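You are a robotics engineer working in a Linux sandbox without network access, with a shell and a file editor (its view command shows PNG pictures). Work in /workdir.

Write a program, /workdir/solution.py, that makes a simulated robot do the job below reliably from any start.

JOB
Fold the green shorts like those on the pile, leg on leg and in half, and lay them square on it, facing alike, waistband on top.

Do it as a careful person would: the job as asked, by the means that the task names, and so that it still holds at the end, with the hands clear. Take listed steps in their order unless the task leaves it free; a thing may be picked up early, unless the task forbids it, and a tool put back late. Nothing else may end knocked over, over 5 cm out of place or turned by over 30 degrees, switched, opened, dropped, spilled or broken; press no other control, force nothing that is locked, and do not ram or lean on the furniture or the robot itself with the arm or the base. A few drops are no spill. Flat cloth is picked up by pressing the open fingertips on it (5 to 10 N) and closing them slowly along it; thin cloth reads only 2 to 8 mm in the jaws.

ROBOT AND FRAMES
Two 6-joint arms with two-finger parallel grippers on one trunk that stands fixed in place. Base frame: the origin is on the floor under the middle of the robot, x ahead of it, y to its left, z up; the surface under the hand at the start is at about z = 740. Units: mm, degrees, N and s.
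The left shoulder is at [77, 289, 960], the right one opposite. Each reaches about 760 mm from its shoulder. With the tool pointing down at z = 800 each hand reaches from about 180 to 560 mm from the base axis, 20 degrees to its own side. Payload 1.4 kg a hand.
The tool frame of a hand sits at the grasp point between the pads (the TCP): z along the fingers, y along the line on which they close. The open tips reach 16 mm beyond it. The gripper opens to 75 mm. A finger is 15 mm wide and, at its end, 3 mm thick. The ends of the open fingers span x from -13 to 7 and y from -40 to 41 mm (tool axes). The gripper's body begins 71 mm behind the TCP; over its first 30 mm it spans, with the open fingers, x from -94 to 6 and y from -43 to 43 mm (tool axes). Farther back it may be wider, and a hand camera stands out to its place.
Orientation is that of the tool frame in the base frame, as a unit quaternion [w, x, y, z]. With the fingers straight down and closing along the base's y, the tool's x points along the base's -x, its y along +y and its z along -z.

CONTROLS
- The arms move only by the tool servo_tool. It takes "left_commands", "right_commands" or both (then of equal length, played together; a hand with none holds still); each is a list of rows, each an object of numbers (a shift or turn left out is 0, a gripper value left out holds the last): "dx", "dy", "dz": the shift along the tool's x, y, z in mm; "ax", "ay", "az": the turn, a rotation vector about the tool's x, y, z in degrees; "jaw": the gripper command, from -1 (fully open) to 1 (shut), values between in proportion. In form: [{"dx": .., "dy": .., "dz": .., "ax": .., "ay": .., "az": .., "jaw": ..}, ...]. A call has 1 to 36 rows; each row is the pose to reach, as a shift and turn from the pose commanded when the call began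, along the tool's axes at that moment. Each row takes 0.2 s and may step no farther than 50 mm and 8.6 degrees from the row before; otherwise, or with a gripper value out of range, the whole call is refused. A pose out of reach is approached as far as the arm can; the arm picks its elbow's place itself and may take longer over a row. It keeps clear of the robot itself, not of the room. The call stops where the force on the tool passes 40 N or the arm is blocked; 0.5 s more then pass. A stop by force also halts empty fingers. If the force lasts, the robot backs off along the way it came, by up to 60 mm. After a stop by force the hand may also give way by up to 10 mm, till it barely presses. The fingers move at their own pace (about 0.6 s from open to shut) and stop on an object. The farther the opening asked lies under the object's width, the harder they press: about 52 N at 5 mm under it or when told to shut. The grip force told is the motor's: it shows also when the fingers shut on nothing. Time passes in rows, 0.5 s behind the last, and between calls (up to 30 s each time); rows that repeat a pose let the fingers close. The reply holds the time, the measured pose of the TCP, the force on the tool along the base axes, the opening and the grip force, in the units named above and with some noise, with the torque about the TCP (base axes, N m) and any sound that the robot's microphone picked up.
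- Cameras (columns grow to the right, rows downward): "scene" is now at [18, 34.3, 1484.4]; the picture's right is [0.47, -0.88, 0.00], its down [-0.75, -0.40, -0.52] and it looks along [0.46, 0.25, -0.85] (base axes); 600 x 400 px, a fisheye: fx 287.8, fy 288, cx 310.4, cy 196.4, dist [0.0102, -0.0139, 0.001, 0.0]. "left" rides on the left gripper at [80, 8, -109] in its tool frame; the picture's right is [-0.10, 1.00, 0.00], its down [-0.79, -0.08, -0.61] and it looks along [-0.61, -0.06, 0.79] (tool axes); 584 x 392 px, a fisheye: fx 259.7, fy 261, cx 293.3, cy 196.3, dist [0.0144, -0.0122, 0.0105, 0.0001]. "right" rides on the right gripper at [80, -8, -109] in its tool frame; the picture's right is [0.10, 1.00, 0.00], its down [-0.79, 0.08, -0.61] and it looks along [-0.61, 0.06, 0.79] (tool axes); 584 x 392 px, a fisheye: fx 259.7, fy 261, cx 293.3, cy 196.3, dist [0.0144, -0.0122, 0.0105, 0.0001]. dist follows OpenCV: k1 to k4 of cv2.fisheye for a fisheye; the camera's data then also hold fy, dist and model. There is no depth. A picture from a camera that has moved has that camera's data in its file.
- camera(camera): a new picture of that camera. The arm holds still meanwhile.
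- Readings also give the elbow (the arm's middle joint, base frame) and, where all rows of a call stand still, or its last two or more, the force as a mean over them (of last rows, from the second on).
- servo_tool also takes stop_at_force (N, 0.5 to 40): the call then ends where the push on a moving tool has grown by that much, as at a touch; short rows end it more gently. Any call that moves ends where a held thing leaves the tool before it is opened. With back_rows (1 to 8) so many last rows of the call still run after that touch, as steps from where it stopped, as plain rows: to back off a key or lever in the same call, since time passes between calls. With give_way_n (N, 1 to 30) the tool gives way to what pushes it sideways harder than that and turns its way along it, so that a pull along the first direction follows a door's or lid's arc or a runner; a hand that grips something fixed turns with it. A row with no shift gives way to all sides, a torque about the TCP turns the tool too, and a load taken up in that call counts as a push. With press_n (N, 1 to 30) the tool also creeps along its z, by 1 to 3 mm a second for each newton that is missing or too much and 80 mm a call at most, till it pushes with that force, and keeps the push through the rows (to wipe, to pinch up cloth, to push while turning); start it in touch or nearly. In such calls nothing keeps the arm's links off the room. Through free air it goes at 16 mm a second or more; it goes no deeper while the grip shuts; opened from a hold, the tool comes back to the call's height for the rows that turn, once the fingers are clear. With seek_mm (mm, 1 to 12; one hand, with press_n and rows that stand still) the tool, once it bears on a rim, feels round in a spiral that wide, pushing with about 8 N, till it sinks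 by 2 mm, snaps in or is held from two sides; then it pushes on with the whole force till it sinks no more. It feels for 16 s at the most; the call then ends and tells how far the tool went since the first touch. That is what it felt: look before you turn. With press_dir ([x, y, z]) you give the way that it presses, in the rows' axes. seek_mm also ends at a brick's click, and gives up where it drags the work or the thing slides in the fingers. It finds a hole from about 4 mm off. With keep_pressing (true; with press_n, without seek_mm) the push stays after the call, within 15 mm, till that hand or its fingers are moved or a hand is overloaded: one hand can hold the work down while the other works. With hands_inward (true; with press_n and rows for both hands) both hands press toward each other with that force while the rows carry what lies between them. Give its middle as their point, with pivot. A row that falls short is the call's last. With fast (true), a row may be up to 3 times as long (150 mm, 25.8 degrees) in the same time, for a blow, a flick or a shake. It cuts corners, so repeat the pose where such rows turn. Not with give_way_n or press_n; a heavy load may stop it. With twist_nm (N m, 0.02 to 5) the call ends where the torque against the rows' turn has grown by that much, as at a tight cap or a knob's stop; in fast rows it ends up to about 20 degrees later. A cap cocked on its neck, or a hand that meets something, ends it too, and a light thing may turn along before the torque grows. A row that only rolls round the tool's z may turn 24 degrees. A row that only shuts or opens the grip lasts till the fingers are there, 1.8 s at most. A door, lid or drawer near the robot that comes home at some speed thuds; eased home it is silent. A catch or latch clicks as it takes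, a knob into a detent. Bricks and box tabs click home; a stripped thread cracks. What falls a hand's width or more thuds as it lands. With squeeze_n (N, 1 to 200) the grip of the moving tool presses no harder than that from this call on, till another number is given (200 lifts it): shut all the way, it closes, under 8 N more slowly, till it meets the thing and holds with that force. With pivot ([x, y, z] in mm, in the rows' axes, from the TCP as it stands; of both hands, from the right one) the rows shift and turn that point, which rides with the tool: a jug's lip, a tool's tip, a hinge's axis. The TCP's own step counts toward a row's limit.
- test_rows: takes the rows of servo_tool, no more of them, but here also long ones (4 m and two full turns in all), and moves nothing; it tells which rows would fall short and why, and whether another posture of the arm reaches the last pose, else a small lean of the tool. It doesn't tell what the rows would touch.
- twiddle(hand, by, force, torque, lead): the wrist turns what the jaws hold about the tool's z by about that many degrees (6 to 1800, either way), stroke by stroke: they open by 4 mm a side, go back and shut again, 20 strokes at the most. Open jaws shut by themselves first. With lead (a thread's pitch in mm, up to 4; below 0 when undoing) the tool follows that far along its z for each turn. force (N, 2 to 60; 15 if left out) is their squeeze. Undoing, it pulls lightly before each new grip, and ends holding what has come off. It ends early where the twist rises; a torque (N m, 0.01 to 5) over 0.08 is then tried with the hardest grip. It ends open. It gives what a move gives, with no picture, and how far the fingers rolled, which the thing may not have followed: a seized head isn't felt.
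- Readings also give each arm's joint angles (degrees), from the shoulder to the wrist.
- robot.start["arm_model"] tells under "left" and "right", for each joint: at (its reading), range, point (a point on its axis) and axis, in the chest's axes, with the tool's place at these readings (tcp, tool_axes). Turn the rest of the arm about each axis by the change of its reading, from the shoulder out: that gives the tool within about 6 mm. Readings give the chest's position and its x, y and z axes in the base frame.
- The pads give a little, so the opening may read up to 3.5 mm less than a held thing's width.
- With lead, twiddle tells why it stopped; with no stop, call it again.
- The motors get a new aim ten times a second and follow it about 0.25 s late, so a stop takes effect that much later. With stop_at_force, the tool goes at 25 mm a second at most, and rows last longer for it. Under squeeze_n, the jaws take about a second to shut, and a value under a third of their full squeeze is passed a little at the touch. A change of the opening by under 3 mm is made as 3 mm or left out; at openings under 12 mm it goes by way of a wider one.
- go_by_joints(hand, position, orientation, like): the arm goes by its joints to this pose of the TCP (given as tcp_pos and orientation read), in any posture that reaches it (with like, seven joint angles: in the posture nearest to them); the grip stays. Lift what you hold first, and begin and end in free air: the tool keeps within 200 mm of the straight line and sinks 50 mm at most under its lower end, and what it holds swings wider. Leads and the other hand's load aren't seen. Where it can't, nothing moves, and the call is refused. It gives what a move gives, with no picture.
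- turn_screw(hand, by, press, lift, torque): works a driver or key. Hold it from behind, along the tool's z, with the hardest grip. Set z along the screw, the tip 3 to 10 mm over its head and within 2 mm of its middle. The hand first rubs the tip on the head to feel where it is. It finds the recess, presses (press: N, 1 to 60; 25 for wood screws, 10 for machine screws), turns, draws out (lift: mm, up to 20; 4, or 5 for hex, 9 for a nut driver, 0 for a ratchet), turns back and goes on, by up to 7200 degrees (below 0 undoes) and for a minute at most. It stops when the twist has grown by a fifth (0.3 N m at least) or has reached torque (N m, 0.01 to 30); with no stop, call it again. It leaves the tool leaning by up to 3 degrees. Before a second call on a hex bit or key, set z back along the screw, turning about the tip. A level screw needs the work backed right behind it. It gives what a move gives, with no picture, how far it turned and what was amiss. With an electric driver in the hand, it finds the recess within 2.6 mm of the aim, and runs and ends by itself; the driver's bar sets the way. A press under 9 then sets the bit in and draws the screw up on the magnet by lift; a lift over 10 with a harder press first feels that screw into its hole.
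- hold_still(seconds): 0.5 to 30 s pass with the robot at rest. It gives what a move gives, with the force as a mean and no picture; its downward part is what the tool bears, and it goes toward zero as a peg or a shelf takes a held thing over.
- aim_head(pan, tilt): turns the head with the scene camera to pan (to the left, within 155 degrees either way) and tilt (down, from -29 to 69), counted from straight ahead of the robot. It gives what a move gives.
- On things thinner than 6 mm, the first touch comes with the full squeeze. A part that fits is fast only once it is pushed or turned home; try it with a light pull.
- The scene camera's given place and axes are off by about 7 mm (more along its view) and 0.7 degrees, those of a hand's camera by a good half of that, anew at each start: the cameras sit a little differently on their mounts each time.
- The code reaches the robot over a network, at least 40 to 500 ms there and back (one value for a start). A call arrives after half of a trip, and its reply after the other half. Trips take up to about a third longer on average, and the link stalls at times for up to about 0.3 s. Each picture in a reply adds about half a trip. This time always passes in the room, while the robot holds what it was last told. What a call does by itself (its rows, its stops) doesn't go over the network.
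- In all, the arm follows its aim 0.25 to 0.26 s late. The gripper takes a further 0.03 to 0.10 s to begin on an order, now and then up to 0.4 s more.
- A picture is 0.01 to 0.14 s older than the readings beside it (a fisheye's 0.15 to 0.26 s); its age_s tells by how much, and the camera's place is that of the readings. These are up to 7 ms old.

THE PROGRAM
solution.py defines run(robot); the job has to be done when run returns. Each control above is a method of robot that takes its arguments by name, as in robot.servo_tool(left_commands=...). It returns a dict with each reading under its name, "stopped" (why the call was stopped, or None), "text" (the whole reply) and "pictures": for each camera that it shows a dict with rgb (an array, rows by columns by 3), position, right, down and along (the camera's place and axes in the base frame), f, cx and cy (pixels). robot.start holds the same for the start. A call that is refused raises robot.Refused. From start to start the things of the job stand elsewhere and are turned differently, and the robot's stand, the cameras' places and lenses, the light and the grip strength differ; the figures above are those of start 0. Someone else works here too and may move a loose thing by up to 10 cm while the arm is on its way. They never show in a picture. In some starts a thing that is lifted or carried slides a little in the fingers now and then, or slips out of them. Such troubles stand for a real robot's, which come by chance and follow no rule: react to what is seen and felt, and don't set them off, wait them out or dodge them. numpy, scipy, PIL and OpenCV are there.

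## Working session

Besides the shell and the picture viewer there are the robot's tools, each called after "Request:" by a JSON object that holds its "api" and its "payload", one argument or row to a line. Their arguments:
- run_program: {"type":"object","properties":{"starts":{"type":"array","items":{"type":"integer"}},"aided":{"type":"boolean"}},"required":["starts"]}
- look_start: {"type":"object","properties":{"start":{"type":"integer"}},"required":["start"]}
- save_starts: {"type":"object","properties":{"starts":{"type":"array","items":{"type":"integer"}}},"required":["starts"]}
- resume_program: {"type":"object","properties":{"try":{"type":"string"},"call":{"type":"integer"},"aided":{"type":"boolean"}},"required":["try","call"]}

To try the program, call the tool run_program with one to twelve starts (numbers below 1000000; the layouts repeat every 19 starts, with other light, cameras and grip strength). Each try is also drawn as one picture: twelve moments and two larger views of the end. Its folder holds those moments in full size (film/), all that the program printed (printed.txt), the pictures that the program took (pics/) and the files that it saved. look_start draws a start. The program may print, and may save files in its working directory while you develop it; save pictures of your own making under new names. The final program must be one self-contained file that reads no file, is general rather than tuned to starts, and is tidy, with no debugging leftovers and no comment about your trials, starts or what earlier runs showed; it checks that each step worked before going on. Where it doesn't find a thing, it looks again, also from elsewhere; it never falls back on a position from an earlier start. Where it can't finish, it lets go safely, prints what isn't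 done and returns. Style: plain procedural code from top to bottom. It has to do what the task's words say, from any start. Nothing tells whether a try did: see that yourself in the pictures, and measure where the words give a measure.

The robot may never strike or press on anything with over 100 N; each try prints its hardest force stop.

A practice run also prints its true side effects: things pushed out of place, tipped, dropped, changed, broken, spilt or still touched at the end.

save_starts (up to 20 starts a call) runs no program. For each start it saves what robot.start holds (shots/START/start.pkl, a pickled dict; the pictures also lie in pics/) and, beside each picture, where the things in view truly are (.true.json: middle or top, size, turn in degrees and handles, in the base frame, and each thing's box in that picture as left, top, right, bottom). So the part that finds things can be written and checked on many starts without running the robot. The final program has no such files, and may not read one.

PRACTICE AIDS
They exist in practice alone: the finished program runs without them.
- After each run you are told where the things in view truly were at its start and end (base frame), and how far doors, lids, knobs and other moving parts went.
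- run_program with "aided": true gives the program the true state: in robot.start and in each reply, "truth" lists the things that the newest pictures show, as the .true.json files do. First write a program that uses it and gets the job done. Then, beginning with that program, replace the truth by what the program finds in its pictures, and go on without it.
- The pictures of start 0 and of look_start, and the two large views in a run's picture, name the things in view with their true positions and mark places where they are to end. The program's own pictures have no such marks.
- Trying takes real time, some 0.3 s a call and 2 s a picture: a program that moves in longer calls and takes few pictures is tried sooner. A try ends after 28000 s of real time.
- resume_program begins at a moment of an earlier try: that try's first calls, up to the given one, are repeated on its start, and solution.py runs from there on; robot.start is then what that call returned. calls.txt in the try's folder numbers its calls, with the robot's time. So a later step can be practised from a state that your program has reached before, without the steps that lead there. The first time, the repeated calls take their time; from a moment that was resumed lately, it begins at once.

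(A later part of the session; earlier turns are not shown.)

```bash
cd /workdir; for r in 024 029 030 032; do echo "== $r"; cat runs/${r}_start0/printed.txt | cut -c1-220; done; cat runs/008_start1/printed.txt | head; cat runs/008_start1/calls.txt | head
```

```text
== 024
   best left [610  15 960] -> [ 12.  32. -30.] 
   best right [ 245  -75 1025] -> [12. -0. 15.] 
   best right [ 245  -45 1005] -> [12. -6. 15.] 
move left tip=[602.  136.6 872.6] lean=43 F=[2.1, -2.2, -0.3] w=3.6 g=51.2 t=63.2  err [ -7.5  -3.4 -22.1] [26s]
move right tip=[248.7  37.4 971.6] lean=16 F=[-0.3, -1.0, -0.8] w=4.2 g=10.2 t=63.2  err [ 5.1 -2.8 -3.3] [26s]
  TRUTH k0 {'centre': [406, 49, 818], 'top_z': 978, 'own_corners': [[147, -41, 742], [149, -72, 753], [627, 6, 742], [614, 73, 741]], 'neck': [653, 142, 860]}
   best right [242 235 765] -> [  9. -16.  28.] 
move left tip=[607.2 291.3 762.5] lean=42 F=[-1.8, -0.2, 1.4] w=3.9 g=52.4 t=67.1  err [-0.7 -8.3 -2.7] [25s]
move right tip=[245.9 237.2 770.7] lean=32 F=[-3.2, -5.5, 0.5] w=4.2 g=9.8 t=67.1  err [3.6 1.9 5.6] [25s]
  TRUTH laid {'centre': [432, 160, 747], 'top_z': 775, 'own_corners': [[197, -5, 742], [199, -19, 764], [671, 108, 752], [666, 131, 742]], 'neck': [658, 297, 757]}
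move left tip=[607.7 291.7 762.4] lean=42 F=[-2.3, -1.2, 0.2] w=35.9 g=0.0 t=68.8  err [-0.2 -8.  -2.7] [10s]
move right tip=[246.4 237.8 771.7] lean=32 F=[-1.0, -2.0, 1.3] w=36.1 g=0.0 t=68.8  err [4.1 2.5 6.6] [10s]
   best right [238 265 765] -> [  4. -20.  32.] 
   best right [242 255 830] -> [ 9. -0. 25.] 
move left tip=[598.8 330.8 809.6] lean=31 F=[0.2, 0.1, -1.0] w=35.9 g=0.0 t=71.1  err [ -3.1  -3.8 -20.3] [13s]
move right tip=[241.6 253.5 818.7] lean=25 F=[0.6, 0.4, -1.6] w=36.1 g=0.0 t=71.1  err [ -0.3  -1.5 -11.3] [13s]
move left tip=[304.9 447.6 884.6] lean=1 F=[-0.4, 0.4, -0.6] w=35.9 g=0.0 t=74.9  err [  4.8  -2.  -15.4] [5s]
move right tip=[ 280.7 -399.   889.9] lean=2 F=[-1.7, 0.3, 0.2] w=36.1 g=0.1 t=74.9  err [  0.4   0.7 -10.1] [5s]
  TRUTH d {'centre': [432, 160, 747], 'top_z': 774, 'own_corners': [[197, -6, 741], [199, -17, 765], [672, 107, 752], [667, 130, 742]], 'neck': [658, 303, 751]}
== 029
   best right [264.  73. 743.] -> [22. -5.  0.] 
move left tip=[426.3 229.3 797.1] lean=2 F=[-1.7, -0.6, 0.1] w=69.7 g=0.2 t=79.7  err [-3.9 -3.2 -5.9] [4s]
move right tip=[ 319.5 -151.4  873.6] lean=2 F=[-1.6, -1.2, 0.6] w=70.2 g=0.1 t=79.7  err [-0.7 -1.8 -6.4] [4s]
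  !! gap [np.float64(302.0), np.float64(265.0), np.float64(228.0), np.float64(191.0), np.float64(159.0), np.float64(132.0)]
move right tip=[265.5  74.9 783.5] lean=3 F=[-0.7, 0.1, 0.6] w=0.0 g=38.7 t=81.7  err [1.4 1.7 0.6] [2s]
  !! gap [np.float64(132.0), np.float64(131.0), np.float64(131.0), np.float64(130.0), np.float64(130.0)]
move left tip=[427.  224.9 742.6] lean=1 F=[-4.9, 1.4, 14.0] w=69.4 g=0.0 t=83.5  err [10.7 -5.3 19.1] [9s]
move right tip=[266.7  76.  746.3] lean=3 F=[-0.6, -1.7, 6.4] w=0.0 g=38.6 t=83.5  err [ 1.6  6.4 17.5] [9s]
  TRUTH a {'centre': [432, 160, 747], 'top_z': 772, 'own_corners': [[197, -6, 742], [199, -16, 766], [672, 107, 752], [667, 130, 742]], 'neck': [658, 303, 751]}
move right tip=[281.9  46.  746.9] lean=6 F=[1.1, 5.2, 6.9] w=0.0 g=38.1 t=86.0  err [ 4.3 30.2 15. ] [21s]
  TRUTH b {'centre': [436, 151, 747], 'top_z': 770, 'own_corners': [[220, -39, 742], [224, -51, 765], [672, 109, 753], [667, 131, 742]], 'neck': [658, 304, 750]}
move left tip=[299.4 449.3 880. ] lean=1 F=[0.4, 0.9, -0.1] w=69.7 g=0.0 t=90.5  err [ -0.4  -0.4 -20. ] [18s]
move right tip=[ 282.9 -396.6  889.4] lean=1 F=[-0.6, 0.9, -0.6] w=0.0 g=38.0 t=90.5  err [  2.5   3.4 -10.6] [18s]
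  TRUTH d {'centre': [436, 151, 747], 'top_z': 772, 'own_corners': [[221, -38, 742], [225, -51, 765], [672, 109, 753], [667, 131, 742]], 'neck': [658, 304, 751]}
== 030
   best right [394  36 743] -> [-77. -18.   0.] 
move left tip=[382.6 251.3 819.4] lean=19 F=[-3.1, -0.9, -0.3] w=69.7 g=0.2 t=93.7  err [-3.5  1.5 -5.6] [3s]
move right tip=[ 402.7 -200.8  897.1] lean=2 F=[-0.6, -0.5, 0.6] w=69.4 g=0.1 t=93.7  err [ 2.4 -1.1 -2.9] [3s]
move right tip=[391.2  35.  825.9] lean=18 F=[-0.9, -1.3, 0.1] w=69.4 g=0.0 t=95.9  err [-3.  -1.1  2.9] [3s]
move left tip=[390.9 249.6 773.5] lean=19 F=[-0.4, 0.2, 0.4] w=69.7 g=0.0 t=97.1  err [ 4.6 -0.2 -1.6] [4s]
move right tip=[397.8  38.  780.3] lean=18 F=[-1.0, -0.5, 1.1] w=69.4 g=0.0 t=97.1  err [3.5 1.8 7.3] [4s]
move left tip=[384.1 249.4 745.3] lean=18 F=[-3.0, 1.1, 15.0] w=69.4 g=0.0 t=98.9  err [14.9 -4.6 14.8] [14s]
move right tip=[393.9  35.  750.4] lean=17 F=[-3.1, -3.7, 13.2] w=69.4 g=0.0 t=98.9  err [16.3 24.8 45. ] [14s]
   Mx -0.38 F [-3.0, 1.1, 15.0] ytilt -0.4 z 745.3
   Mx -0.02 F [-3.1, -3.7, 13.2] ytilt 0.5 z 750.4
move left tip=[384.3 249.4 744.4] lean=18 F=[-2.8, 1.8, 18.5] w=69.4 g=0.0 t=99.9  err [17.9 -4.7 14.3] [9s]
move right tip=[393.9  35.  750.4] lean=17 F=[-3.2, -2.7, 14.3] w=69.4 g=0.1 t=99.9  err [16.3 24.8 45. ] [9s]
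   Mx -0.51 F [-2.8, 1.8, 18.5] ytilt 0.9 z 744.4
   Mx -0.01 F [-3.2, -2.7, 14.3] ytilt 0.5 z 750.4
move left tip=[384.3 249.6 744.3] lean=19 F=[0.6, 1.0, 19.0] w=69.7 g=0.1 t=101.0  err [20.8 -4.6 14.7] [9s]
move right tip=[393.9  35.  750.4] lean=17 F=[-2.7, -3.8, 14.0] w=69.4 g=0.1 t=101.0  err [16.3 24.8 45. ] [9s]
   Mx 0.53 F [0.6, 1.0, 19.0] ytilt 2.8 z 744.3
   Mx -0.09 F [-2.7, -3.8, 14.0] ytilt 0.5 z 750.4
move left tip=[384.3 249.2 744. ] lean=19 F=[-2.0, 0.9, 17.0] w=69.7 g=0.0 t=102.0  err [19.1 -4.9 14.1] [13s]
move right tip=[393.9  35.1 750.5] lean=17 F=[-3.1, -3.6, 14.5] w=69.4 g=0.0 t=102.0  err [16.3 24.9 45.1] [13s]
   Mx 0.36 F [-2.0, 0.9, 17.0] ytilt 2.7 z 744.0
   Mx -0.06 F [-3.1, -3.6, 14.5] ytilt 0.3 z 750.5
move left tip=[384.4 249.1 743.7] lean=19 F=[-4.5, 0.6, 16.8] w=69.4 g=0.1 t=103.0  err [18.  -5.  13.6] [8s]
move right tip=[393.9  35.1 750.4] lean=17 F=[-3.1, -3.7, 14.5] w=69.4 g=0.0 t=103.0  err [16.3 24.9 45. ] [8s]
   Mx -0.27 F [-4.5, 0.6, 16.8] ytilt 2.1 z 743.7
   Mx -0.08 F [-3.1, -3.7, 14.5] ytilt 0.3 z 750.4
  TRUTH x0 {'centre': [436, 152, 746], 'top_z': 767, 'own_corners': [[223, -38, 742], [228, -50, 766], [673, 110, 753], [667, 132, 742]], 'neck': [657, 305, 751]}
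move left tip=[400.2 247.  744.9] lean=20 F=[-1.0, -0.6, 14.4] w=6.5 g=44.6 t=106.7  err [33.1 -7.  14.7] [31s]
move right tip=[396.5  41.3 751.3] lean=19 F=[-1.1, -2.0, 13.5] w=6.0 g=45.3 t=106.7  err [18.9 30.7 45.7] [31s]
  TRUTH x1 {'centre': [441, 154, 747], 'top_z': 779, 'own_corners': [[247, -25, 742], [254, -38, 767], [663, 108, 754], [658, 130, 742]], 'neck': [645, 304, 752]}
move left tip=[401.  246.3 746.7] lean=20 F=[0.0, 0.2, 8.8] w=6.2 g=44.2 t=108.7  err [14.2 -3.5  1.6] [20s]
move right tip=[398.1  42.9 754.8] lean=20 F=[1.0, -0.1, 4.1] w=6.0 g=45.0 t=108.7  err [ 4.   6.2 11.6] [20s]
   best right [401.  31. 830.] -> [-81. -28.  -2.] 
   best right [409.  23. 930.] -> [-82. -22.  -5.] 
   best right [ 450.    4. 1040.] -> [-80. -20.  10.] 
   best right [ 637.  -57. 1045.] -> [-72. -25.  40.] 
move left tip=[ 559.   148.8 1030.3] lean=38 F=[-1.4, 0.6, -1.6] w=6.0 g=42.0 t=113.1  err [-10.6  -0.7 -14.4] [63s]
move right tip=[ 625.4  -57.7 1034.9] lean=45 F=[-6.2, -0.4, -3.7] w=5.7 g=43.8 t=113.1  err [-11.6  -0.4  -9.8] [63s]
  TRUTH hang {'centre': [597, 57, 924], 'top_z': 1053, 'own_corners': [[597, -83, 855], [575, -94, 868], [659, 10, 773], [607, 13, 768]], 'neck': [586, 186, 769]}
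   best left [250.  47. 768.] -> [-72.  15.   8.] 
   best right [ 627.  -60. 1015.] -> [-72. -22.  35.] 
move left tip=[260.7  42.9 768.5] lean=20 F=[1.4, -0.1, 0.7] w=5.7 g=41.8 t=119.8  err [10.1 -3.7  0.3] [79s]
move right tip=[ 323.  -156.   767.3] lean=24 F=[-0.6, 0.8, 2.0] w=5.7 g=43.1 t=119.8  err [ 5.1  3.9 -0.9] [79s]
  TRUTH laid {'centre': [385, -13, 751], 'top_z': 792, 'own_corners': [[487, -140, 752], [423, -135, 741], [561, -23, 763], [549, -10, 744]], 'neck': [499, 161, 755]}
move left tip=[259.2  42.  768.3] lean=19 F=[-0.5, 0.0, 0.1] w=35.9 g=0.0 t=122.3  err [ 8.7 -4.6  0.1] [19s]
move left tip=[300.8 396.8 885.9] lean=2 F=[-3.1, -0.8, -1.0] w=35.9 g=0.2 t=125.9  err [  0.5  -2.8 -14.1] [49s]
  TRUTH d {'centre': [384, -14, 751], 'top_z': 788, 'own_corners': [[487, -141, 752], [423, -135, 741], [562, -24, 762], [549, -11, 744]], 'neck': [500, 161, 754]}
== 032
   best right [ 640.  -64. 1045.] -> [-72.  10.  45.] 
move left tip=[ 566.4  146.3 1032.1] lean=36 F=[-0.2, -1.6, -2.2] w=6.0 g=41.4 t=115.2  err [ -3.3  -3.  -12.7] [23s]
move right tip=[ 634.2  -61.3 1020.8] lean=43 F=[3.4, 1.8, 1.3] w=5.7 g=43.2 t=115.2  err [ -4.7   2.3 -23.6] [23s]
   best right [ 630.  -67. 1015.] -> [-72.  10.  40.] 
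move left tip=[375.2  78.4 875.9] lean=31 F=[2.1, -1.3, -0.1] w=6.0 g=42.6 t=118.7  err [  0.4  -8.1 -12. ] [34s]
move right tip=[ 441.8 -123.7  876.1] lean=30 F=[0.1, 0.5, -1.5] w=5.7 g=42.6 t=118.7  err [ -2.5   2.8 -11.7] [34s]
  TRUTH k {'centre': [457, 6, 793], 'top_z': 897, 'own_corners': [[548, -122, 750], [518, -163, 741], [624, -6, 754], [596, -1, 742]], 'neck': [553, 175, 747]}
   best left [250.  47. 768.] -> [-72.  16.   8.] 
move left tip=[261.   37.8 767.2] lean=20 F=[0.1, 1.1, 2.4] w=5.7 g=42.0 t=122.6  err [10.3 -8.7 -1.1] [23s]
move right tip=[ 327.7 -159.5  768.1] lean=13 F=[1.2, 0.4, 0.3] w=5.5 g=42.0 t=122.6  err [ 7.8  6.9 -0. ] [23s]
  TRUTH laid {'centre': [387, -17, 751], 'top_z': 790, 'own_corners': [[501, -137, 755], [474, -174, 742], [564, -24, 764], [554, -10, 744]], 'neck': [499, 160, 755]}
move left tip=[258.6  39.5 765.2] lean=20 F=[-0.4, 0.1, 0.6] w=35.9 g=0.1 t=125.0  err [ 8.  -7.1 -3. ] [9s]
move left tip=[301.9 397.5 884.5] lean=2 F=[-2.5, -1.3, -0.4] w=35.9 g=0.1 t=128.8  err [  1.6  -2.2 -15.5] [25s]
  TRUTH d {'centre': [387, -17, 750], 'top_z': 789, 'own_corners': [[501, -137, 755], [474, -174, 742], [565, -24, 763], [554, -10, 744]], 'neck': [499, 160, 753]}
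move left p=[ 89.8 588.8 979.9] z=[-0.  0. -1.] F=[0.1, -2.1, -1.6] w=75.0 g=0.1 stop=None t=4.2 err [-0.2 -1.2 -0.1] real 5.3
move right p=[  59.8 -590.2  979.7] z=[ 0. -0. -1.] F=[0.8, 3.1, -1.5] w=75.0 g=0.0 stop=None t=4.2 err [-0.2 -0.2 -0.3] real 5.3
  TRUTH p0_58 {'centre': [528.0, -65.0, 743.0], 'corners': [[272.0, 237.0, 746.0], [309.0, -396.0, 747.0], [781.0, -249.0, 747.0], [757.0, 143.0, 751.0]], 'top_z': 758.0, 'own_corners': [[272.0, 237.0, 746.0], [309.0, -396.0, 747.0], [781.0, -249.0, 747.0], [757.0, 143.0, 751.0]], 'lies_open': 1.0, 'neck': [770.0, -51.0, 742.0]}
  TRUTH p-30_58 {'centre': [528.0, -65.0, 743.0], 'corners': [[272.0, 237.0, 746.0], [309.0, -396.0, 747.0], [781.0, -249.0, 747.0], [757.0, 143.0, 751.0]], 'top_z': 758.0, 'own_corners': [[272.0, 237.0, 746.0], [309.0, -396.0, 747.0], [781.0, -249.0, 747.0], [757.0, 143.0, 751.0]], 'lies_open': 1.0, 'neck': [770.0, -51.0, 742.0]}
  TRUTH p-60_58 {'centre': [528.0, -65.0, 743.0], 'corners': [[272.0, 237.0, 746.0], [309.0, -396.0, 747.0], [781.0, -249.0, 747.0], [757.0, 143.0, 751.0]], 'top_z': 758.0, 'own_corners': [[272.0, 237.0, 746.0], [309.0, -396.0, 747.0], [781.0, -249.0, 747.0], [757.0, 143.0, 751.0]], 'lies_open': 1.0, 'neck': [770.0, -51.0, 742.0]}
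  TRUTH p30_58 {'centre': [528.0, -65.0, 743.0], 'corners': [[272.0, 237.0, 746.0], [309.0, -396.0, 747.0], [781.0, -249.0, 747.0], [757.0, 143.0, 751.0]], 'top_z': 758.0, 'own_corners': [[272.0, 237.0, 746.0], [309.0, -396.0, 747.0], [781.0, -249.0, 747.0], [757.0, 143.0, 751.0]], 'lies_open': 1.0, 'neck': [770.0, -51.0, 742.0]}
  TRUTH p-15_69 {'centre': [528.0, -65.0, 743.0], 'corners': [[272.0, 237.0, 746.0], [309.0, -396.0, 747.0], [781.0, -249.0, 747.0], [757.0, 143.0, 751.0]], 'top_z': 758.0, 'own_corners': [[272.0, 237.0, 746.0], [309.0, -396.0, 747.0], [781.0, -249.0, 747.0], [757.0, 143.0, 751.0]], 'lies_open': 1.0, 'neck': [770.0, -51.0, 742.0]}
  TRUTH p-15_50 {'centre': [528.0, -65.0, 743.0], 'corners': [[272.0, 237.0, 746.0], [309.0, -396.0, 747.0], [781.0, -249.0, 747.0], [757.0, 143.0, 751.0]], 'top_z': 758.0, 'own_corners': [[272.0, 237.0, 746.0], [309.0, -396.0, 747.0], [781.0, -249.0, 747.0], [757.0, 143.0, 751.0]], 'lies_open': 1.0, 'neck': [770.0, -51.0, 742.0]}
                                                                                                                                                                                                                                                                                                                                                                                                                                                                                                                                                                                                                                                                                                                                                                                                                                                                                                                                                                                                                                                                                                                                                                                                                                                                                                                                                                                                                                                          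                                                                                                                                                                                                                                                                                                                                                                                                                                                                                                                                                                                                                                                                                                                                                                                                                                                                                                                                                                                                                                                                                                                                                                                                                                                                                                                                                                                                                                                                                                                                                                                                                                                              
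1 4.2 s servo_tool
2 5.5 s aim_head
3 5.6 s camera
4 7.2 s aim_head
5 7.3 s camera
6 8.8 s aim_head
7 8.9 s camera
8 11.2 s aim_head
9 11.3 s camera
10 13.0 s aim_head
```

```bash
cd /workdir; cat > dev/col.py <<'E'
import pickle,glob,cv2,numpy as np
def tints(rgb):
    c = cv2.GaussianBlur(rgb.astype(np.float32), (0, 0), 0.8) + 4
    pale = np.where(c.max(2) < 250, c.min(2), 0)
    logs = np.log(c / np.median(c[pale >= np.percentile(pale, 92)], axis=0))
    return logs[..., 1] - logs[..., 0], logs[..., 1] - logs[..., 2], np.exp(logs.mean(2))
pics=[]
for s in range(19):
    st=pickle.load(open(f'shots/{s}/start.pkl','rb'))
    for c in ('scene','left','right'): pics.append((f'{s}{c[0]}',st['pictures'][c]['rgb']))
for s in (1,2,3,5,7,8,9,10,11,12,13,14):
    pics.append((f'P{s}',pickle.load(open(f'runs/008_start{s}/log.pkl','rb'))['p0_58_scene']['pictures']['scene']['rgb']))
ims=[]
for n,rgb in pics:
    u,v,l=tints(rgb)
    ok=l>0.22
    H=np.histogram2d(v[ok],u[ok],bins=(160,160),range=((-.4,1.2),(-.4,.4)))[0]
    im=cv2.applyColorMap(np.clip(np.log1p(H)*45,0,255).astype(np.uint8),cv2.COLORMAP_INFERNO)
    cv2.line(im,(80,0),(80,160),(90,90,90)); cv2.line(im,(0,40),(160,40),(90,90,90))
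    cv2.line(im,(92,62),(92,160),(0,255,0)); cv2.line(im,(92,62),(160,62),(0,255,0))
    cv2.putText(im,n,(5,14),0,0.45,(255,255,255),1); ims.append(im)
while len(ims)%9: ims.append(0*ims[0])
cv2.imwrite('dev/a.png',np.vstack([np.hstack(ims[i:i+9]) for i in range(0,len(ims),9)]))
E
python3 dev/col.py
```

```text
(no output)
```

View /workdir/dev/a.png

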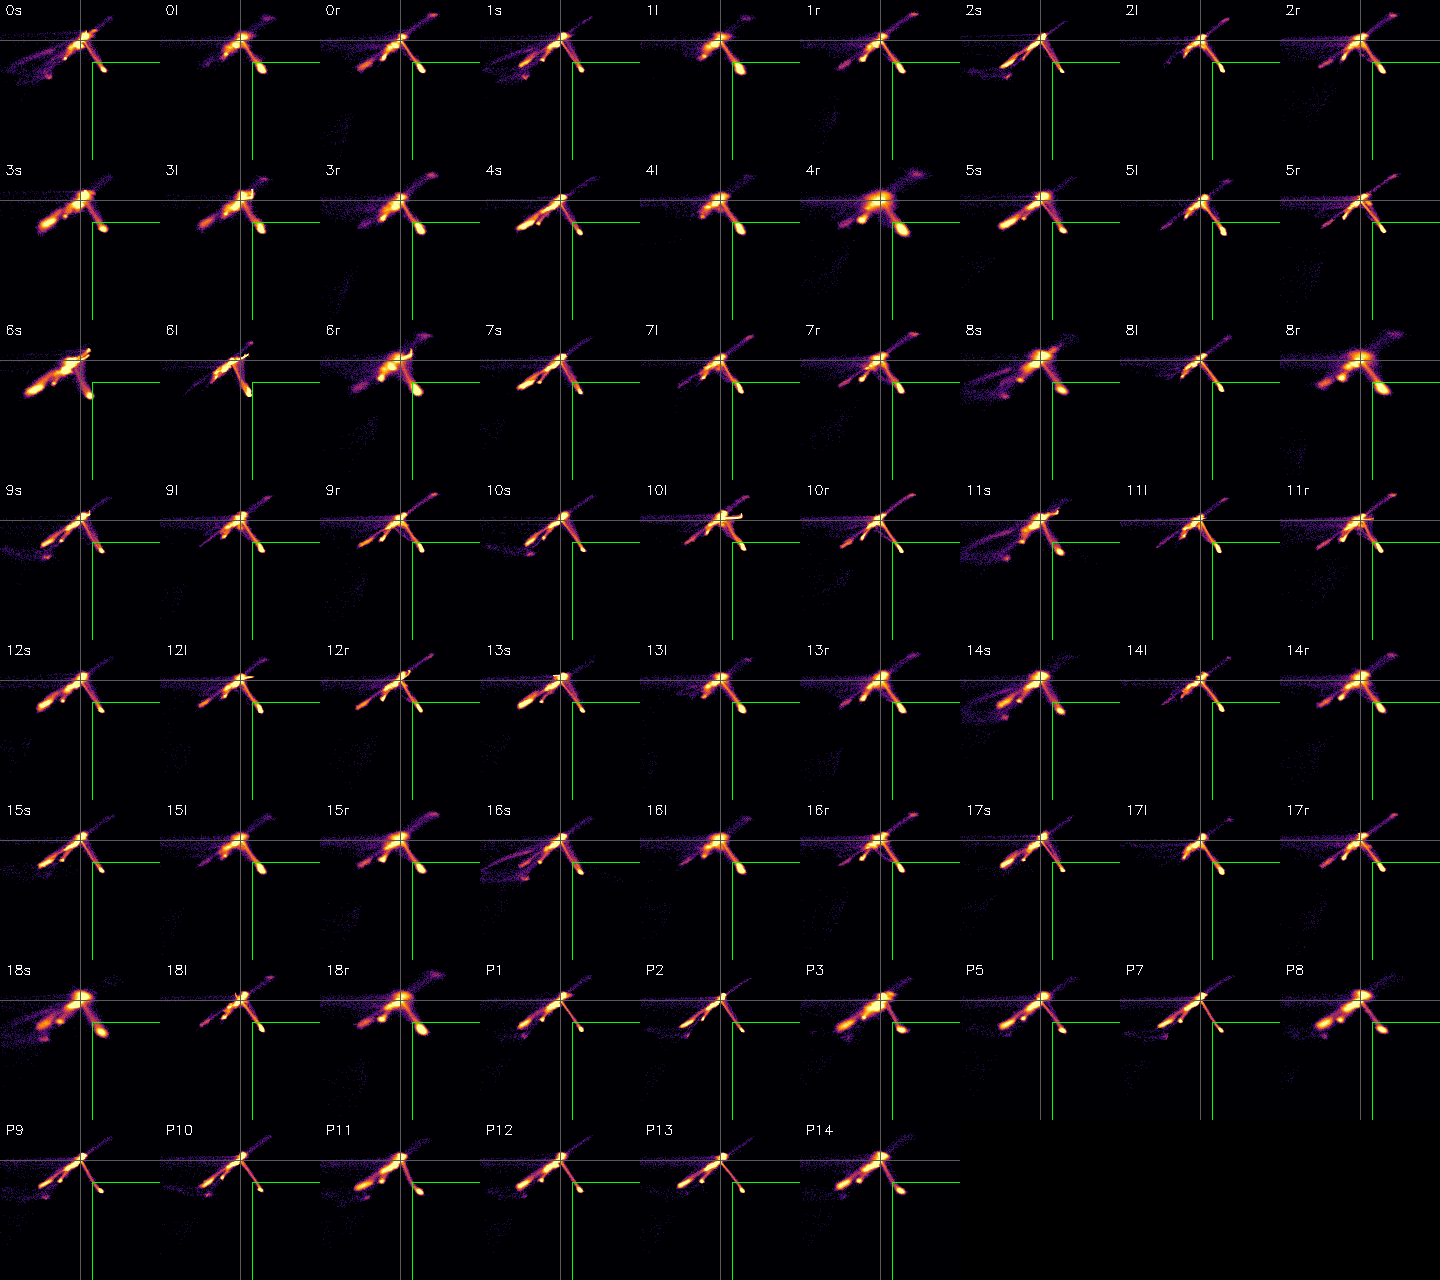

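```bash
cd /workdir; python3 - <<'E'
import pickle,glob,cv2,numpy as np
ims=[]
for s in (6,4,18):
    st=pickle.load(open(f'shots/{s}/start.pkl','rb'))
    for c in ('scene','left','right'):
        im=cv2.resize(st['pictures'][c]['rgb'][...,::-1],(600,400)); cv2.putText(im,f'{s}{c}',(5,18),0,0.55,(0,255,255),2); ims.append(im)
cv2.imwrite('dev/a.png',np.vstack([np.hstack(ims[i:i+3]) for i in range(0,9,3)]))
print({k:v for k,v in st.items() if k not in('pictures','text','arm_model')})
E
```

```text
{'stopped': None, 'clock': 0.0, 'left_tcp_pos': [255.0, 96.7, 1020.4], 'left_orientation': [0.001, 0.001, 1.0, -0.01], 'left_force': [0.2, -0.3, 0.9], 'left_moment': [-0.01, -0.02, -0.02], 'left_width': 75.0, 'left_grip_force': 0.0, 'left_joint angles': [40.0, 9.1, 0.0, 85.5, 84.6, 89.2, 39.9], 'left_elbow': [107.0, 260.0, 1221.3], 'right_tcp_pos': [309.8, -117.9, 999.3], 'right_orientation': [-0.003, -0.004, 1.0, 0.003], 'right_force': [0.4, -0.1, -0.8], 'right_moment': [0.01, -0.04, 0.0], 'right_width': 75.0, 'right_grip_force': 0.0, 'right_joint angles': [31.6, 16.7, 0.0, 81.1, 82.4, 89.5, 31.2], 'right_elbow': [142.0, -249.8, 1212.9], 'chest position': [-0.2, 0.0, 959.9], 'chest axes': [[1.0, 0.0004, 0.0], [-0.0004, 1.0, 0.0], [0.0, 0.0, 1.0]], 'head pan, tilt': [15.4, 65.5]}
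```

View /workdir/dev/a.png

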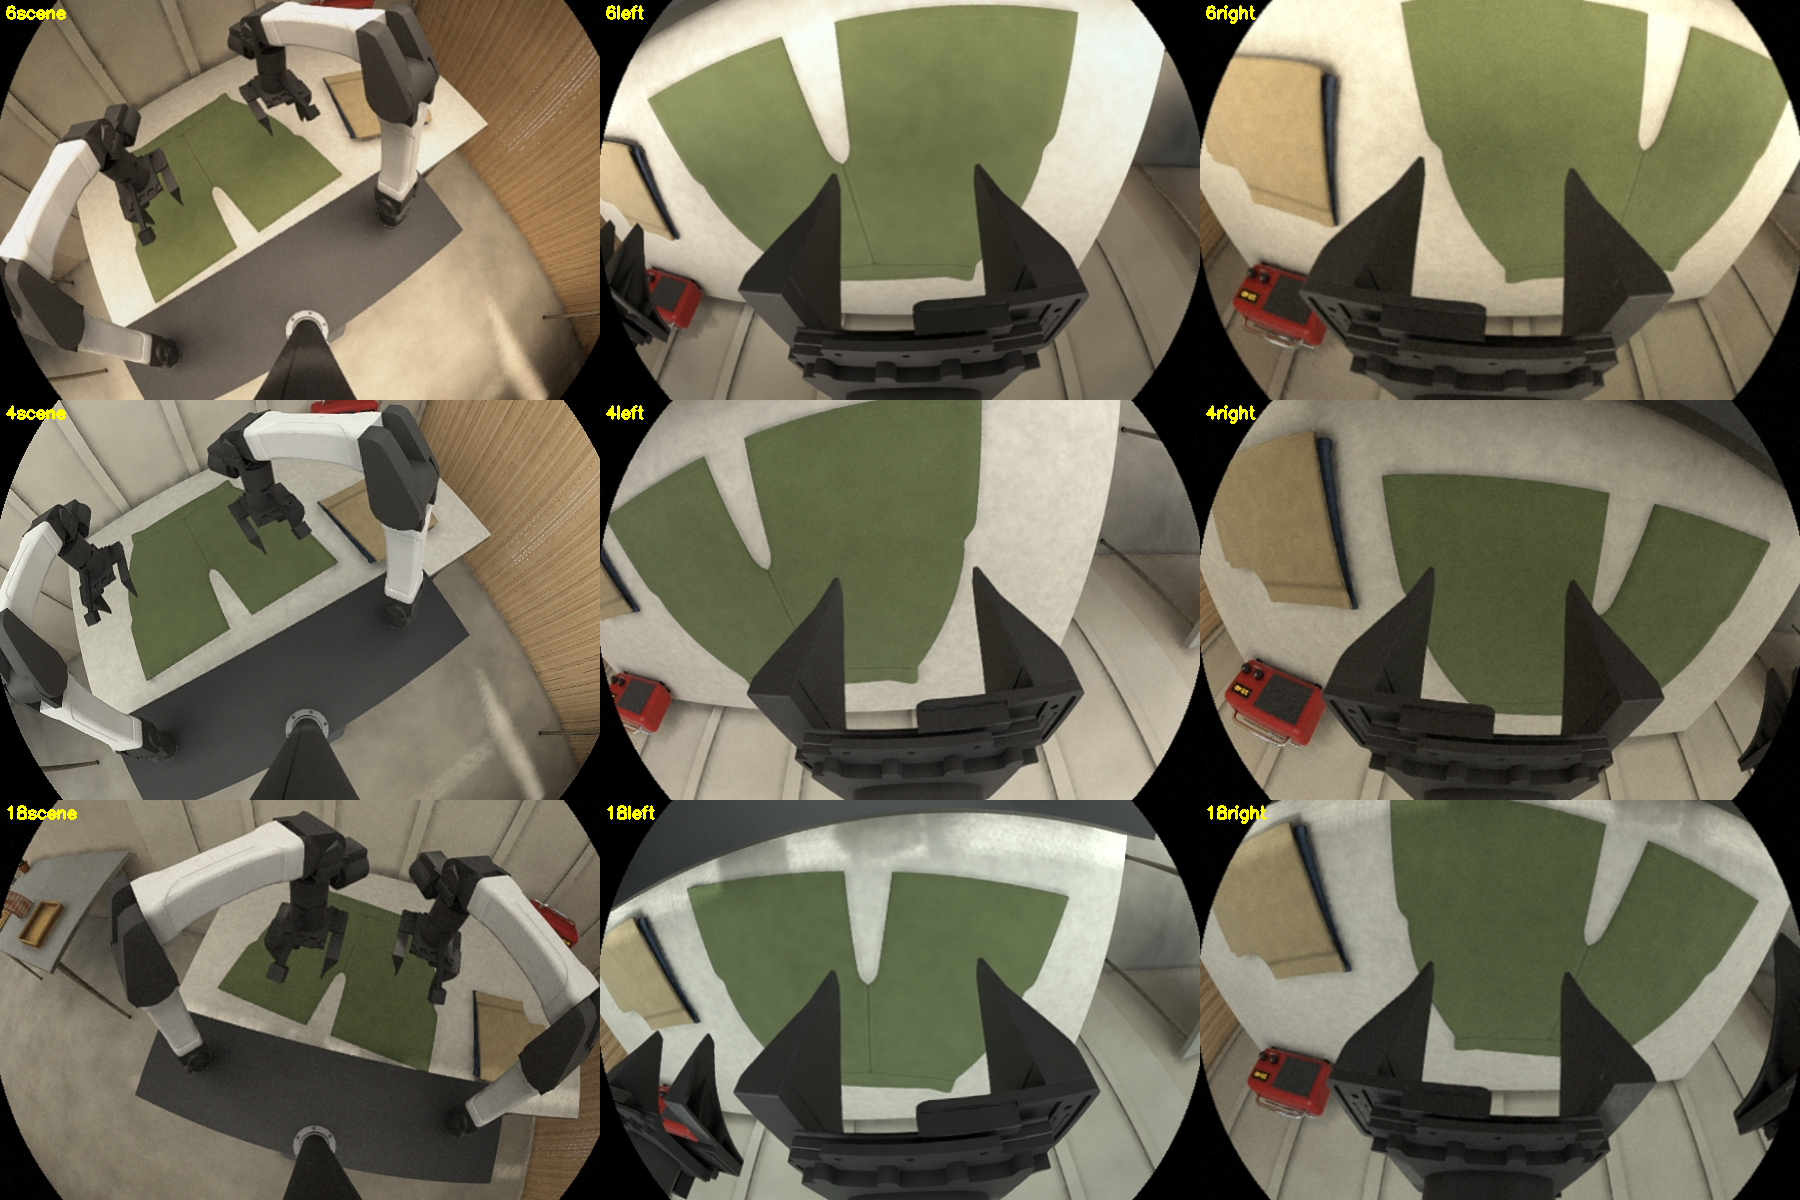

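```bash
mkdir -p /workdir/src; cd /workdir; cat > src/a_head.py <<'E'
"""Folds the green shorts leg on leg and in half, and lays them square on the pile.

Lengths are in mm and angles in degrees, in the base frame. A garment's own frame has
"along" toward its waistband and "across" to the left of that.
"""
import cv2
import numpy as np
from scipy.ndimage import gaussian_filter1d, map_coordinates
from scipy.optimize import least_squares
from scipy.spatial import cKDTree
from scipy.spatial.transform import Rotation

HANDS = ("left", "right")
UP = np.array([0., 0., 1.])
DOWN = np.diag([-1., 1., -1.])
TABLE = 740.
PIECE = 16.                                     # thickness of a folded garment
TIP = 16.                                       # from the grasp point to the fingertips
PLATE = {"front": 154., "back": -70., "side": 401., "top": 900.}   # the robot's own base plate
FOOT = {"left": np.array([60., 300., 960.]), "right": np.array([60., -300., 960.])}
JOINT_RANGE = np.array([[-140, 165], [-80, 112], [36, 168], [-82, 82], [20, 160], [-112, 112]], float)
JOINT_STIFFNESS = np.array([80, 80, 80, 10, 10, 10]) * 1000.       # N mm per radian

state = {}


class Failed(Exception):
    """A step that could not be done."""


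def unit(heading):
    return np.array([np.cos(np.radians(heading)), np.sin(np.radians(heading)), 0.])


def heading_of(v):
    return np.degrees(np.arctan2(v[1], v[0]))


def place(frame, along, across, z=TABLE):
    """The point with these coordinates in a frame (origin, heading), at height z."""
    origin, heading = frame
    return np.append((origin + along * unit(heading) + across * unit(heading + 90))[:2], z)


def own(frame, points):
    """The coordinates (along, across) of points in a frame (origin, heading)."""
    origin, heading = frame
    return (points - origin) @ unit(heading), (points - origin) @ unit(heading + 90)

E
cat > src/b_see.py <<'E'

# ---------------------------------------------------------------- pictures

def project(pic, points):
    d = np.asarray(points, float) - pic["position"]
    x, y = d @ pic["right"], d @ pic["down"]
    r = np.hypot(x, y) + 1e-9
    t = np.arctan2(r, d @ pic["along"])
    t = t * np.polyval([*pic["dist"][::-1], 1], t ** 2)
    return np.stack([pic["cx"] + pic["f"] * t * x / r, pic["cy"] + pic["fy"] * t * y / r], -1)


def rays(pic, pixels):
    a, b = (pixels[..., 0] - pic["cx"]) / pic["f"], (pixels[..., 1] - pic["cy"]) / pic["fy"]
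    t = bent = np.hypot(a, b) + 1e-9
    for _ in range(6):
        t = bent / np.polyval([*pic["dist"][::-1], 1], t ** 2)
    local = np.stack([a * np.sin(t) / bent, b * np.sin(t) / bent, np.cos(t)], -1)
    return local @ np.array([pic["right"], pic["down"], pic["along"]])


def on_plane(pic, pixels, z):
    d = rays(pic, pixels)
    return pic["position"] + d * ((z - pic["position"][2]) / np.minimum(d[..., 2], -1e-3))[..., None]


def remounted(pic, error):
    """The picture with its camera shifted by error[:3] and turned by error[3:], in the camera's axes."""
    axes = np.array([pic["right"], pic["down"], pic["along"]]).T
    right, down, along = (axes @ Rotation.from_rotvec(error[3:], degrees=True).as_matrix()).T
    return dict(pic, position=pic["position"] + axes @ error[:3], right=right, down=down, along=along)


def sample(image, pixels):
    return map_coordinates(np.asarray(image, np.float32), [pixels[..., 1], pixels[..., 0]], order=1, mode="nearest")


def steepest(image, lines):
    """On each line of pixels: where the image rises most, and by how much."""
    rise = gaussian_filter1d(sample(image, lines), 3, axis=1, order=1, mode="nearest")
    return lines[np.arange(len(lines)), rise.argmax(1)], 10 * rise.max(1)


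def tints(pic):
    """Greenness, warmth and lightness of each pixel, against the picture's own white."""
    rgb = cv2.GaussianBlur(pic["rgb"].astype(np.float32), (0, 0), 0.8) + 4
    pale = np.where(rgb.max(2) < 250, rgb.min(2), 0)
    r, g, b = np.log(rgb / np.median(rgb[pale >= np.percentile(pale, 92)], axis=0)).transpose(2, 0, 1)
    return (g - r) + 0.63 * (g - b), (g - b) - 0.63 * (g - r), np.exp((r + g + b) / 3)


def blobs(mask, share):
    """The connected parts of a mask that have at least this share of the largest one's area."""
    mask = cv2.morphologyEx(mask.astype(np.uint8), cv2.MORPH_OPEN, np.ones((3, 3), np.uint8))
    _, labels, stats, _ = cv2.connectedComponentsWithStats(mask)
    areas = np.append(0, stats[1:, cv2.CC_STAT_AREA])
    return (areas >= max(share * areas.max(), 60))[labels]


def green_mask(pic):
    green, _, light = tints(pic)
    mask = (green > 0.16) & (light > 0.2)
    if mask.any():
        mask &= light > 0.5 * np.median(light[mask])
    return blobs(mask, 0.1)


def rim(mask, image, least):
    """The pixels, to a fraction, where the masked thing ends with a rise of the image."""
    contours = cv2.findContours(mask.astype(np.uint8), cv2.RETR_EXTERNAL, cv2.CHAIN_APPROX_NONE)[0]
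    if not contours:
        return np.zeros((0, 2))
    at = np.vstack(contours)[:, 0]
    outward = -np.stack(np.gradient(cv2.GaussianBlur(mask.astype(np.float32), (0, 0), 1.5))[::-1], -1)[at[:, 1], at[:, 0]]
    outward /= np.linalg.norm(outward, axis=1, keepdims=True) + 1e-9
    pixels, rise = steepest(image, at[:, None] + outward[:, None] * np.arange(-2.5, 4, 0.25)[:, None])
    return pixels[rise > least * np.percentile(rise, 75)]


def green_rim(pic):
    rgb = pic["rgb"].astype(np.float32)
    return rim(green_mask(pic), rgb[..., 0] + rgb[..., 2], 0.25)


def head_error(pic):
    """How the head camera sits on its mount, from the edges of the robot's base plate."""
    front, back, side, top = PLATE.values()
    edges = [((front, y), (1, 0)) for y in np.linspace(-390, 390, 40)]
    for s in (-1, 1):
        edges += [((back, s * y), (-1, 0)) for y in np.linspace(250, 390, 10)]
        edges += [((x, s * side), (0, s)) for x in (*np.linspace(-60, 10, 8), 122, 128, 134, 140)]
    points, normals = np.array([(*p, top) for p, _ in edges]), np.array([(*n, 0) for _, n in edges])
    error = np.zeros(6)
    for span in (24, 6):
        lines = project(remounted(pic, error), points[:, None] + normals[:, None] * np.arange(-span, span, 0.4)[:, None])
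        pixels, _ = steepest(pic["rgb"].mean(2), lines)
        error = least_squares(lambda e: np.append(((on_plane(remounted(pic, e), pixels, top) - points) * normals).sum(1) / 1.5,
                                                  e / [4, 4, 8, 0.45, 0.45, 0.45]), error, loss="soft_l1").x
    return error


def outer_line(values):
    """Where the outermost dense row of these coordinates lies, and how many of them it holds."""
    grid = np.percentile(values, 98) + np.arange(-16, 3, 0.5)
    weight = np.exp(-0.5 * ((values - grid[:, None]) / 2.5) ** 2).sum(1)
    return grid[weight.argmax()], weight.max()


def waist_corner(points, guess, span):
    """The frame of a folded garment's outline: at the corner between its waistband and its crease."""
    fits = [(outer_line(points @ unit(h)), outer_line(points @ unit(h + 90)), h) for h in guess + np.arange(-span, span, 0.5)]
    (far, _), (left, _), heading = max(fits, key=lambda f: f[0][1] + f[1][1])
    return far * unit(heading) + left * unit(heading + 90), heading


def pile_mask(pic):
    """The pile's top piece: warm-coloured, and lying on the table to the right."""
    green, warm, light = tints(pic)
    x, y, _ = on_plane(pic, np.stack(np.meshgrid(*map(np.arange, green.shape[::-1])), -1), TABLE + 2 * PIECE).transpose(2, 0, 1)
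    near = (x > 130) & (x < 720) & (y < -150) & (y > -1000)
    ground = np.median(warm[near & (abs(green) < 0.1) & (warm < 0.2) & (light > 0.5)])
    mask = blobs((warm > ground + 0.13) & (abs(green) < 0.13) & (light > 0.35), 0)
    count, labels = cv2.connectedComponents(mask.astype(np.uint8))
    return blobs((np.bincount(labels[near], minlength=count) > 0.95 * np.bincount(labels.ravel()))[labels] & mask, 0.1)
E
cat > dev/p1.py <<'E'
import pickle,glob
exec(open('src/a_head.py').read()); exec(open('src/b_see.py').read())
np.set_printoptions(suppress=True,precision=1,linewidth=200)
ims=[]
for s in (1,2,3,5,7,8,9,10,11,12,13,14):
    L=pickle.load(open(f'runs/008_start{s}/log.pkl','rb'))
    r=L['p0_58_scene']; pic=r['pictures']['scene']
    T={t['name']:t for x in L.values() for t in x['truth']}
    e=head_error(pic); pic=remounted(pic,e)
    uv=green_rim(pic); P=on_plane(pic,uv,744)
    C=np.array(T['green shorts']['own_corners'])
    th=heading_of(C[2]+C[3]-C[0]-C[1])
    err=[(P[np.argmax(P@unit(th+d))]-c)[:2] for c,d in zip(C,(135,-135,-40,40))]
    m=pile_mask(pic); rgb=pic['rgb'].astype(np.float32)
    pv=rim(m,rgb[...,2]-rgb[...,0],0.25); Q=on_plane(pic,pv,772)
    out=''
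    if 'folded beige shorts' in T:
        t=T['folded beige shorts']; tp=(t['yaw']+180)%180-90; c=np.array(t['centre'])
        a,l=own((c,tp),Q)
        fr=waist_corner(Q,0,45)
        def ang(k):
            hs=tp+np.arange(-10,10,.25); return hs[np.argmax([outer_line(Q@unit(h+k))[1] for h in hs])]-tp
        out=f'pile far {outer_line(a)[0]:.0f} left {outer_line(l)[0]:.0f} near {outer_line(-a)[0]:.0f} right {np.percentile(-l,99):.0f} dth {fr[1]-tp:.1f} far/left/near {ang(0):.1f} {ang(90):.1f} {ang(180):.1f}'
        if 'folded blue shorts' in T: b=T['folded blue shorts']; out+=f" blue {np.array(own((c,tp),np.array(b['centre'])))} {b['yaw']-t['yaw']:.1f}"
    print(s,np.ravel(err).round(),out)
    im=cv2.resize(pic['rgb'][100:300,330:590,::-1],None,fx=1.7,fy=1.7,interpolation=cv2.INTER_CUBIC)
    for q in uv: im[min(339,max(0,int((q[1]-99.5)*1.7))),min(441,max(0,int((q[0]-329.5)*1.7)))]=(0,0,255)
    for q in pv: im[min(339,max(0,int((q[1]-99.5)*1.7))),min(441,max(0,int((q[0]-329.5)*1.7)))]=(255,0,255)
    ims.append(im)
cv2.imwrite('dev/a.png',np.vstack([np.hstack(ims[i:i+4]) for i in range(0,12,4)]))
print(t)
E
python3 dev/p1.py
```

```text
1 [ 1. -2.  3.  4. -1.  9.  5. -3.] pile far 128 left 166 near 136 right 127 dth 1.5 far/left/near -0.8 2.0 -0.5 blue [-5.5  3.8] -2.0
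2 [20. -0.  0.  5.  2.  6.  3.  2.] pile far 127 left 164 near 138 right 132 dth 1.0 far/left/near -0.5 1.5 -0.5 blue [-8.   0.7] -3.0
3 [ 1. -2.  3.  2.  6.  4.  9. -2.] pile far 132 left 165 near 135 right 132 dth 1.5 far/left/near 0.0 1.8 -0.2 blue [-4.5  7.2] -2.0
5 [26. -0. -0.  4.  4.  7. 12. -2.] pile far 125 left 161 near 141 right 135 dth 0.5 far/left/near -0.2 0.8 -0.8 blue [-3.2  9.5] -3.0
7 [ 0. -2.  1.  3. -4.  7.  3. -4.] pile far 127 left 165 near 137 right 129 dth 0.5 far/left/near -1.0 1.2 -1.0 blue [-4.7  6.2] -3.0
8 [ 3. -2.  4.  1.  5.  5. 13.  0.] pile far 129 left 162 near 137 right 135 dth 1.0 far/left/near -0.8 1.2 -0.5 blue [-5.5  3.9] -2.0
9 [ 2. -3.  4.  1.  1.  4.  6. -4.] pile far 134 left 169 near 132 right 125 dth 2.0 far/left/near -0.5 2.2 -0.8 blue [-10.5  19.6] -3.0
10 [3. 1. 4. 3. 4. 7. 8. 1.] pile far 134 left 167 near 133 right 128 dth 1.5 far/left/near -0.8 1.8 -1.0 blue [-10.8  19.4] -3.0
11 [-0. -3.  4.  0.  4.  2. 10.  2.] pile far 130 left 163 near 137 right 132 dth 1.0 far/left/near 0.2 1.2 0.0 blue [-7.   0.5] -3.0
12 [ 2. -4. -2.  4.  2.  4.  7.  2.] 
13 [ 2. -1.  0.  3. -1.  4.  5. -1.] pile far 123 left 158 near 141 right 139 dth 0.5 far/left/near -0.5 0.5 -0.8 blue [ 0.3 15.2] -3.0
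14 [ 7. -2.  0.  5. -1.  4.  8.  1.] pile far 128 left 162 near 137 right 133 dth 0.5 far/left/near -0.8 1.0 -0.5
{'name': 'folded beige shorts', 'centre': [440.0, -527.0, 764.0], 'size': [317.0, 278.0, 16.0], 'yaw': -86.0, 'tilt': 0, 'foot_top_z': [756.0, 772.0]}
```

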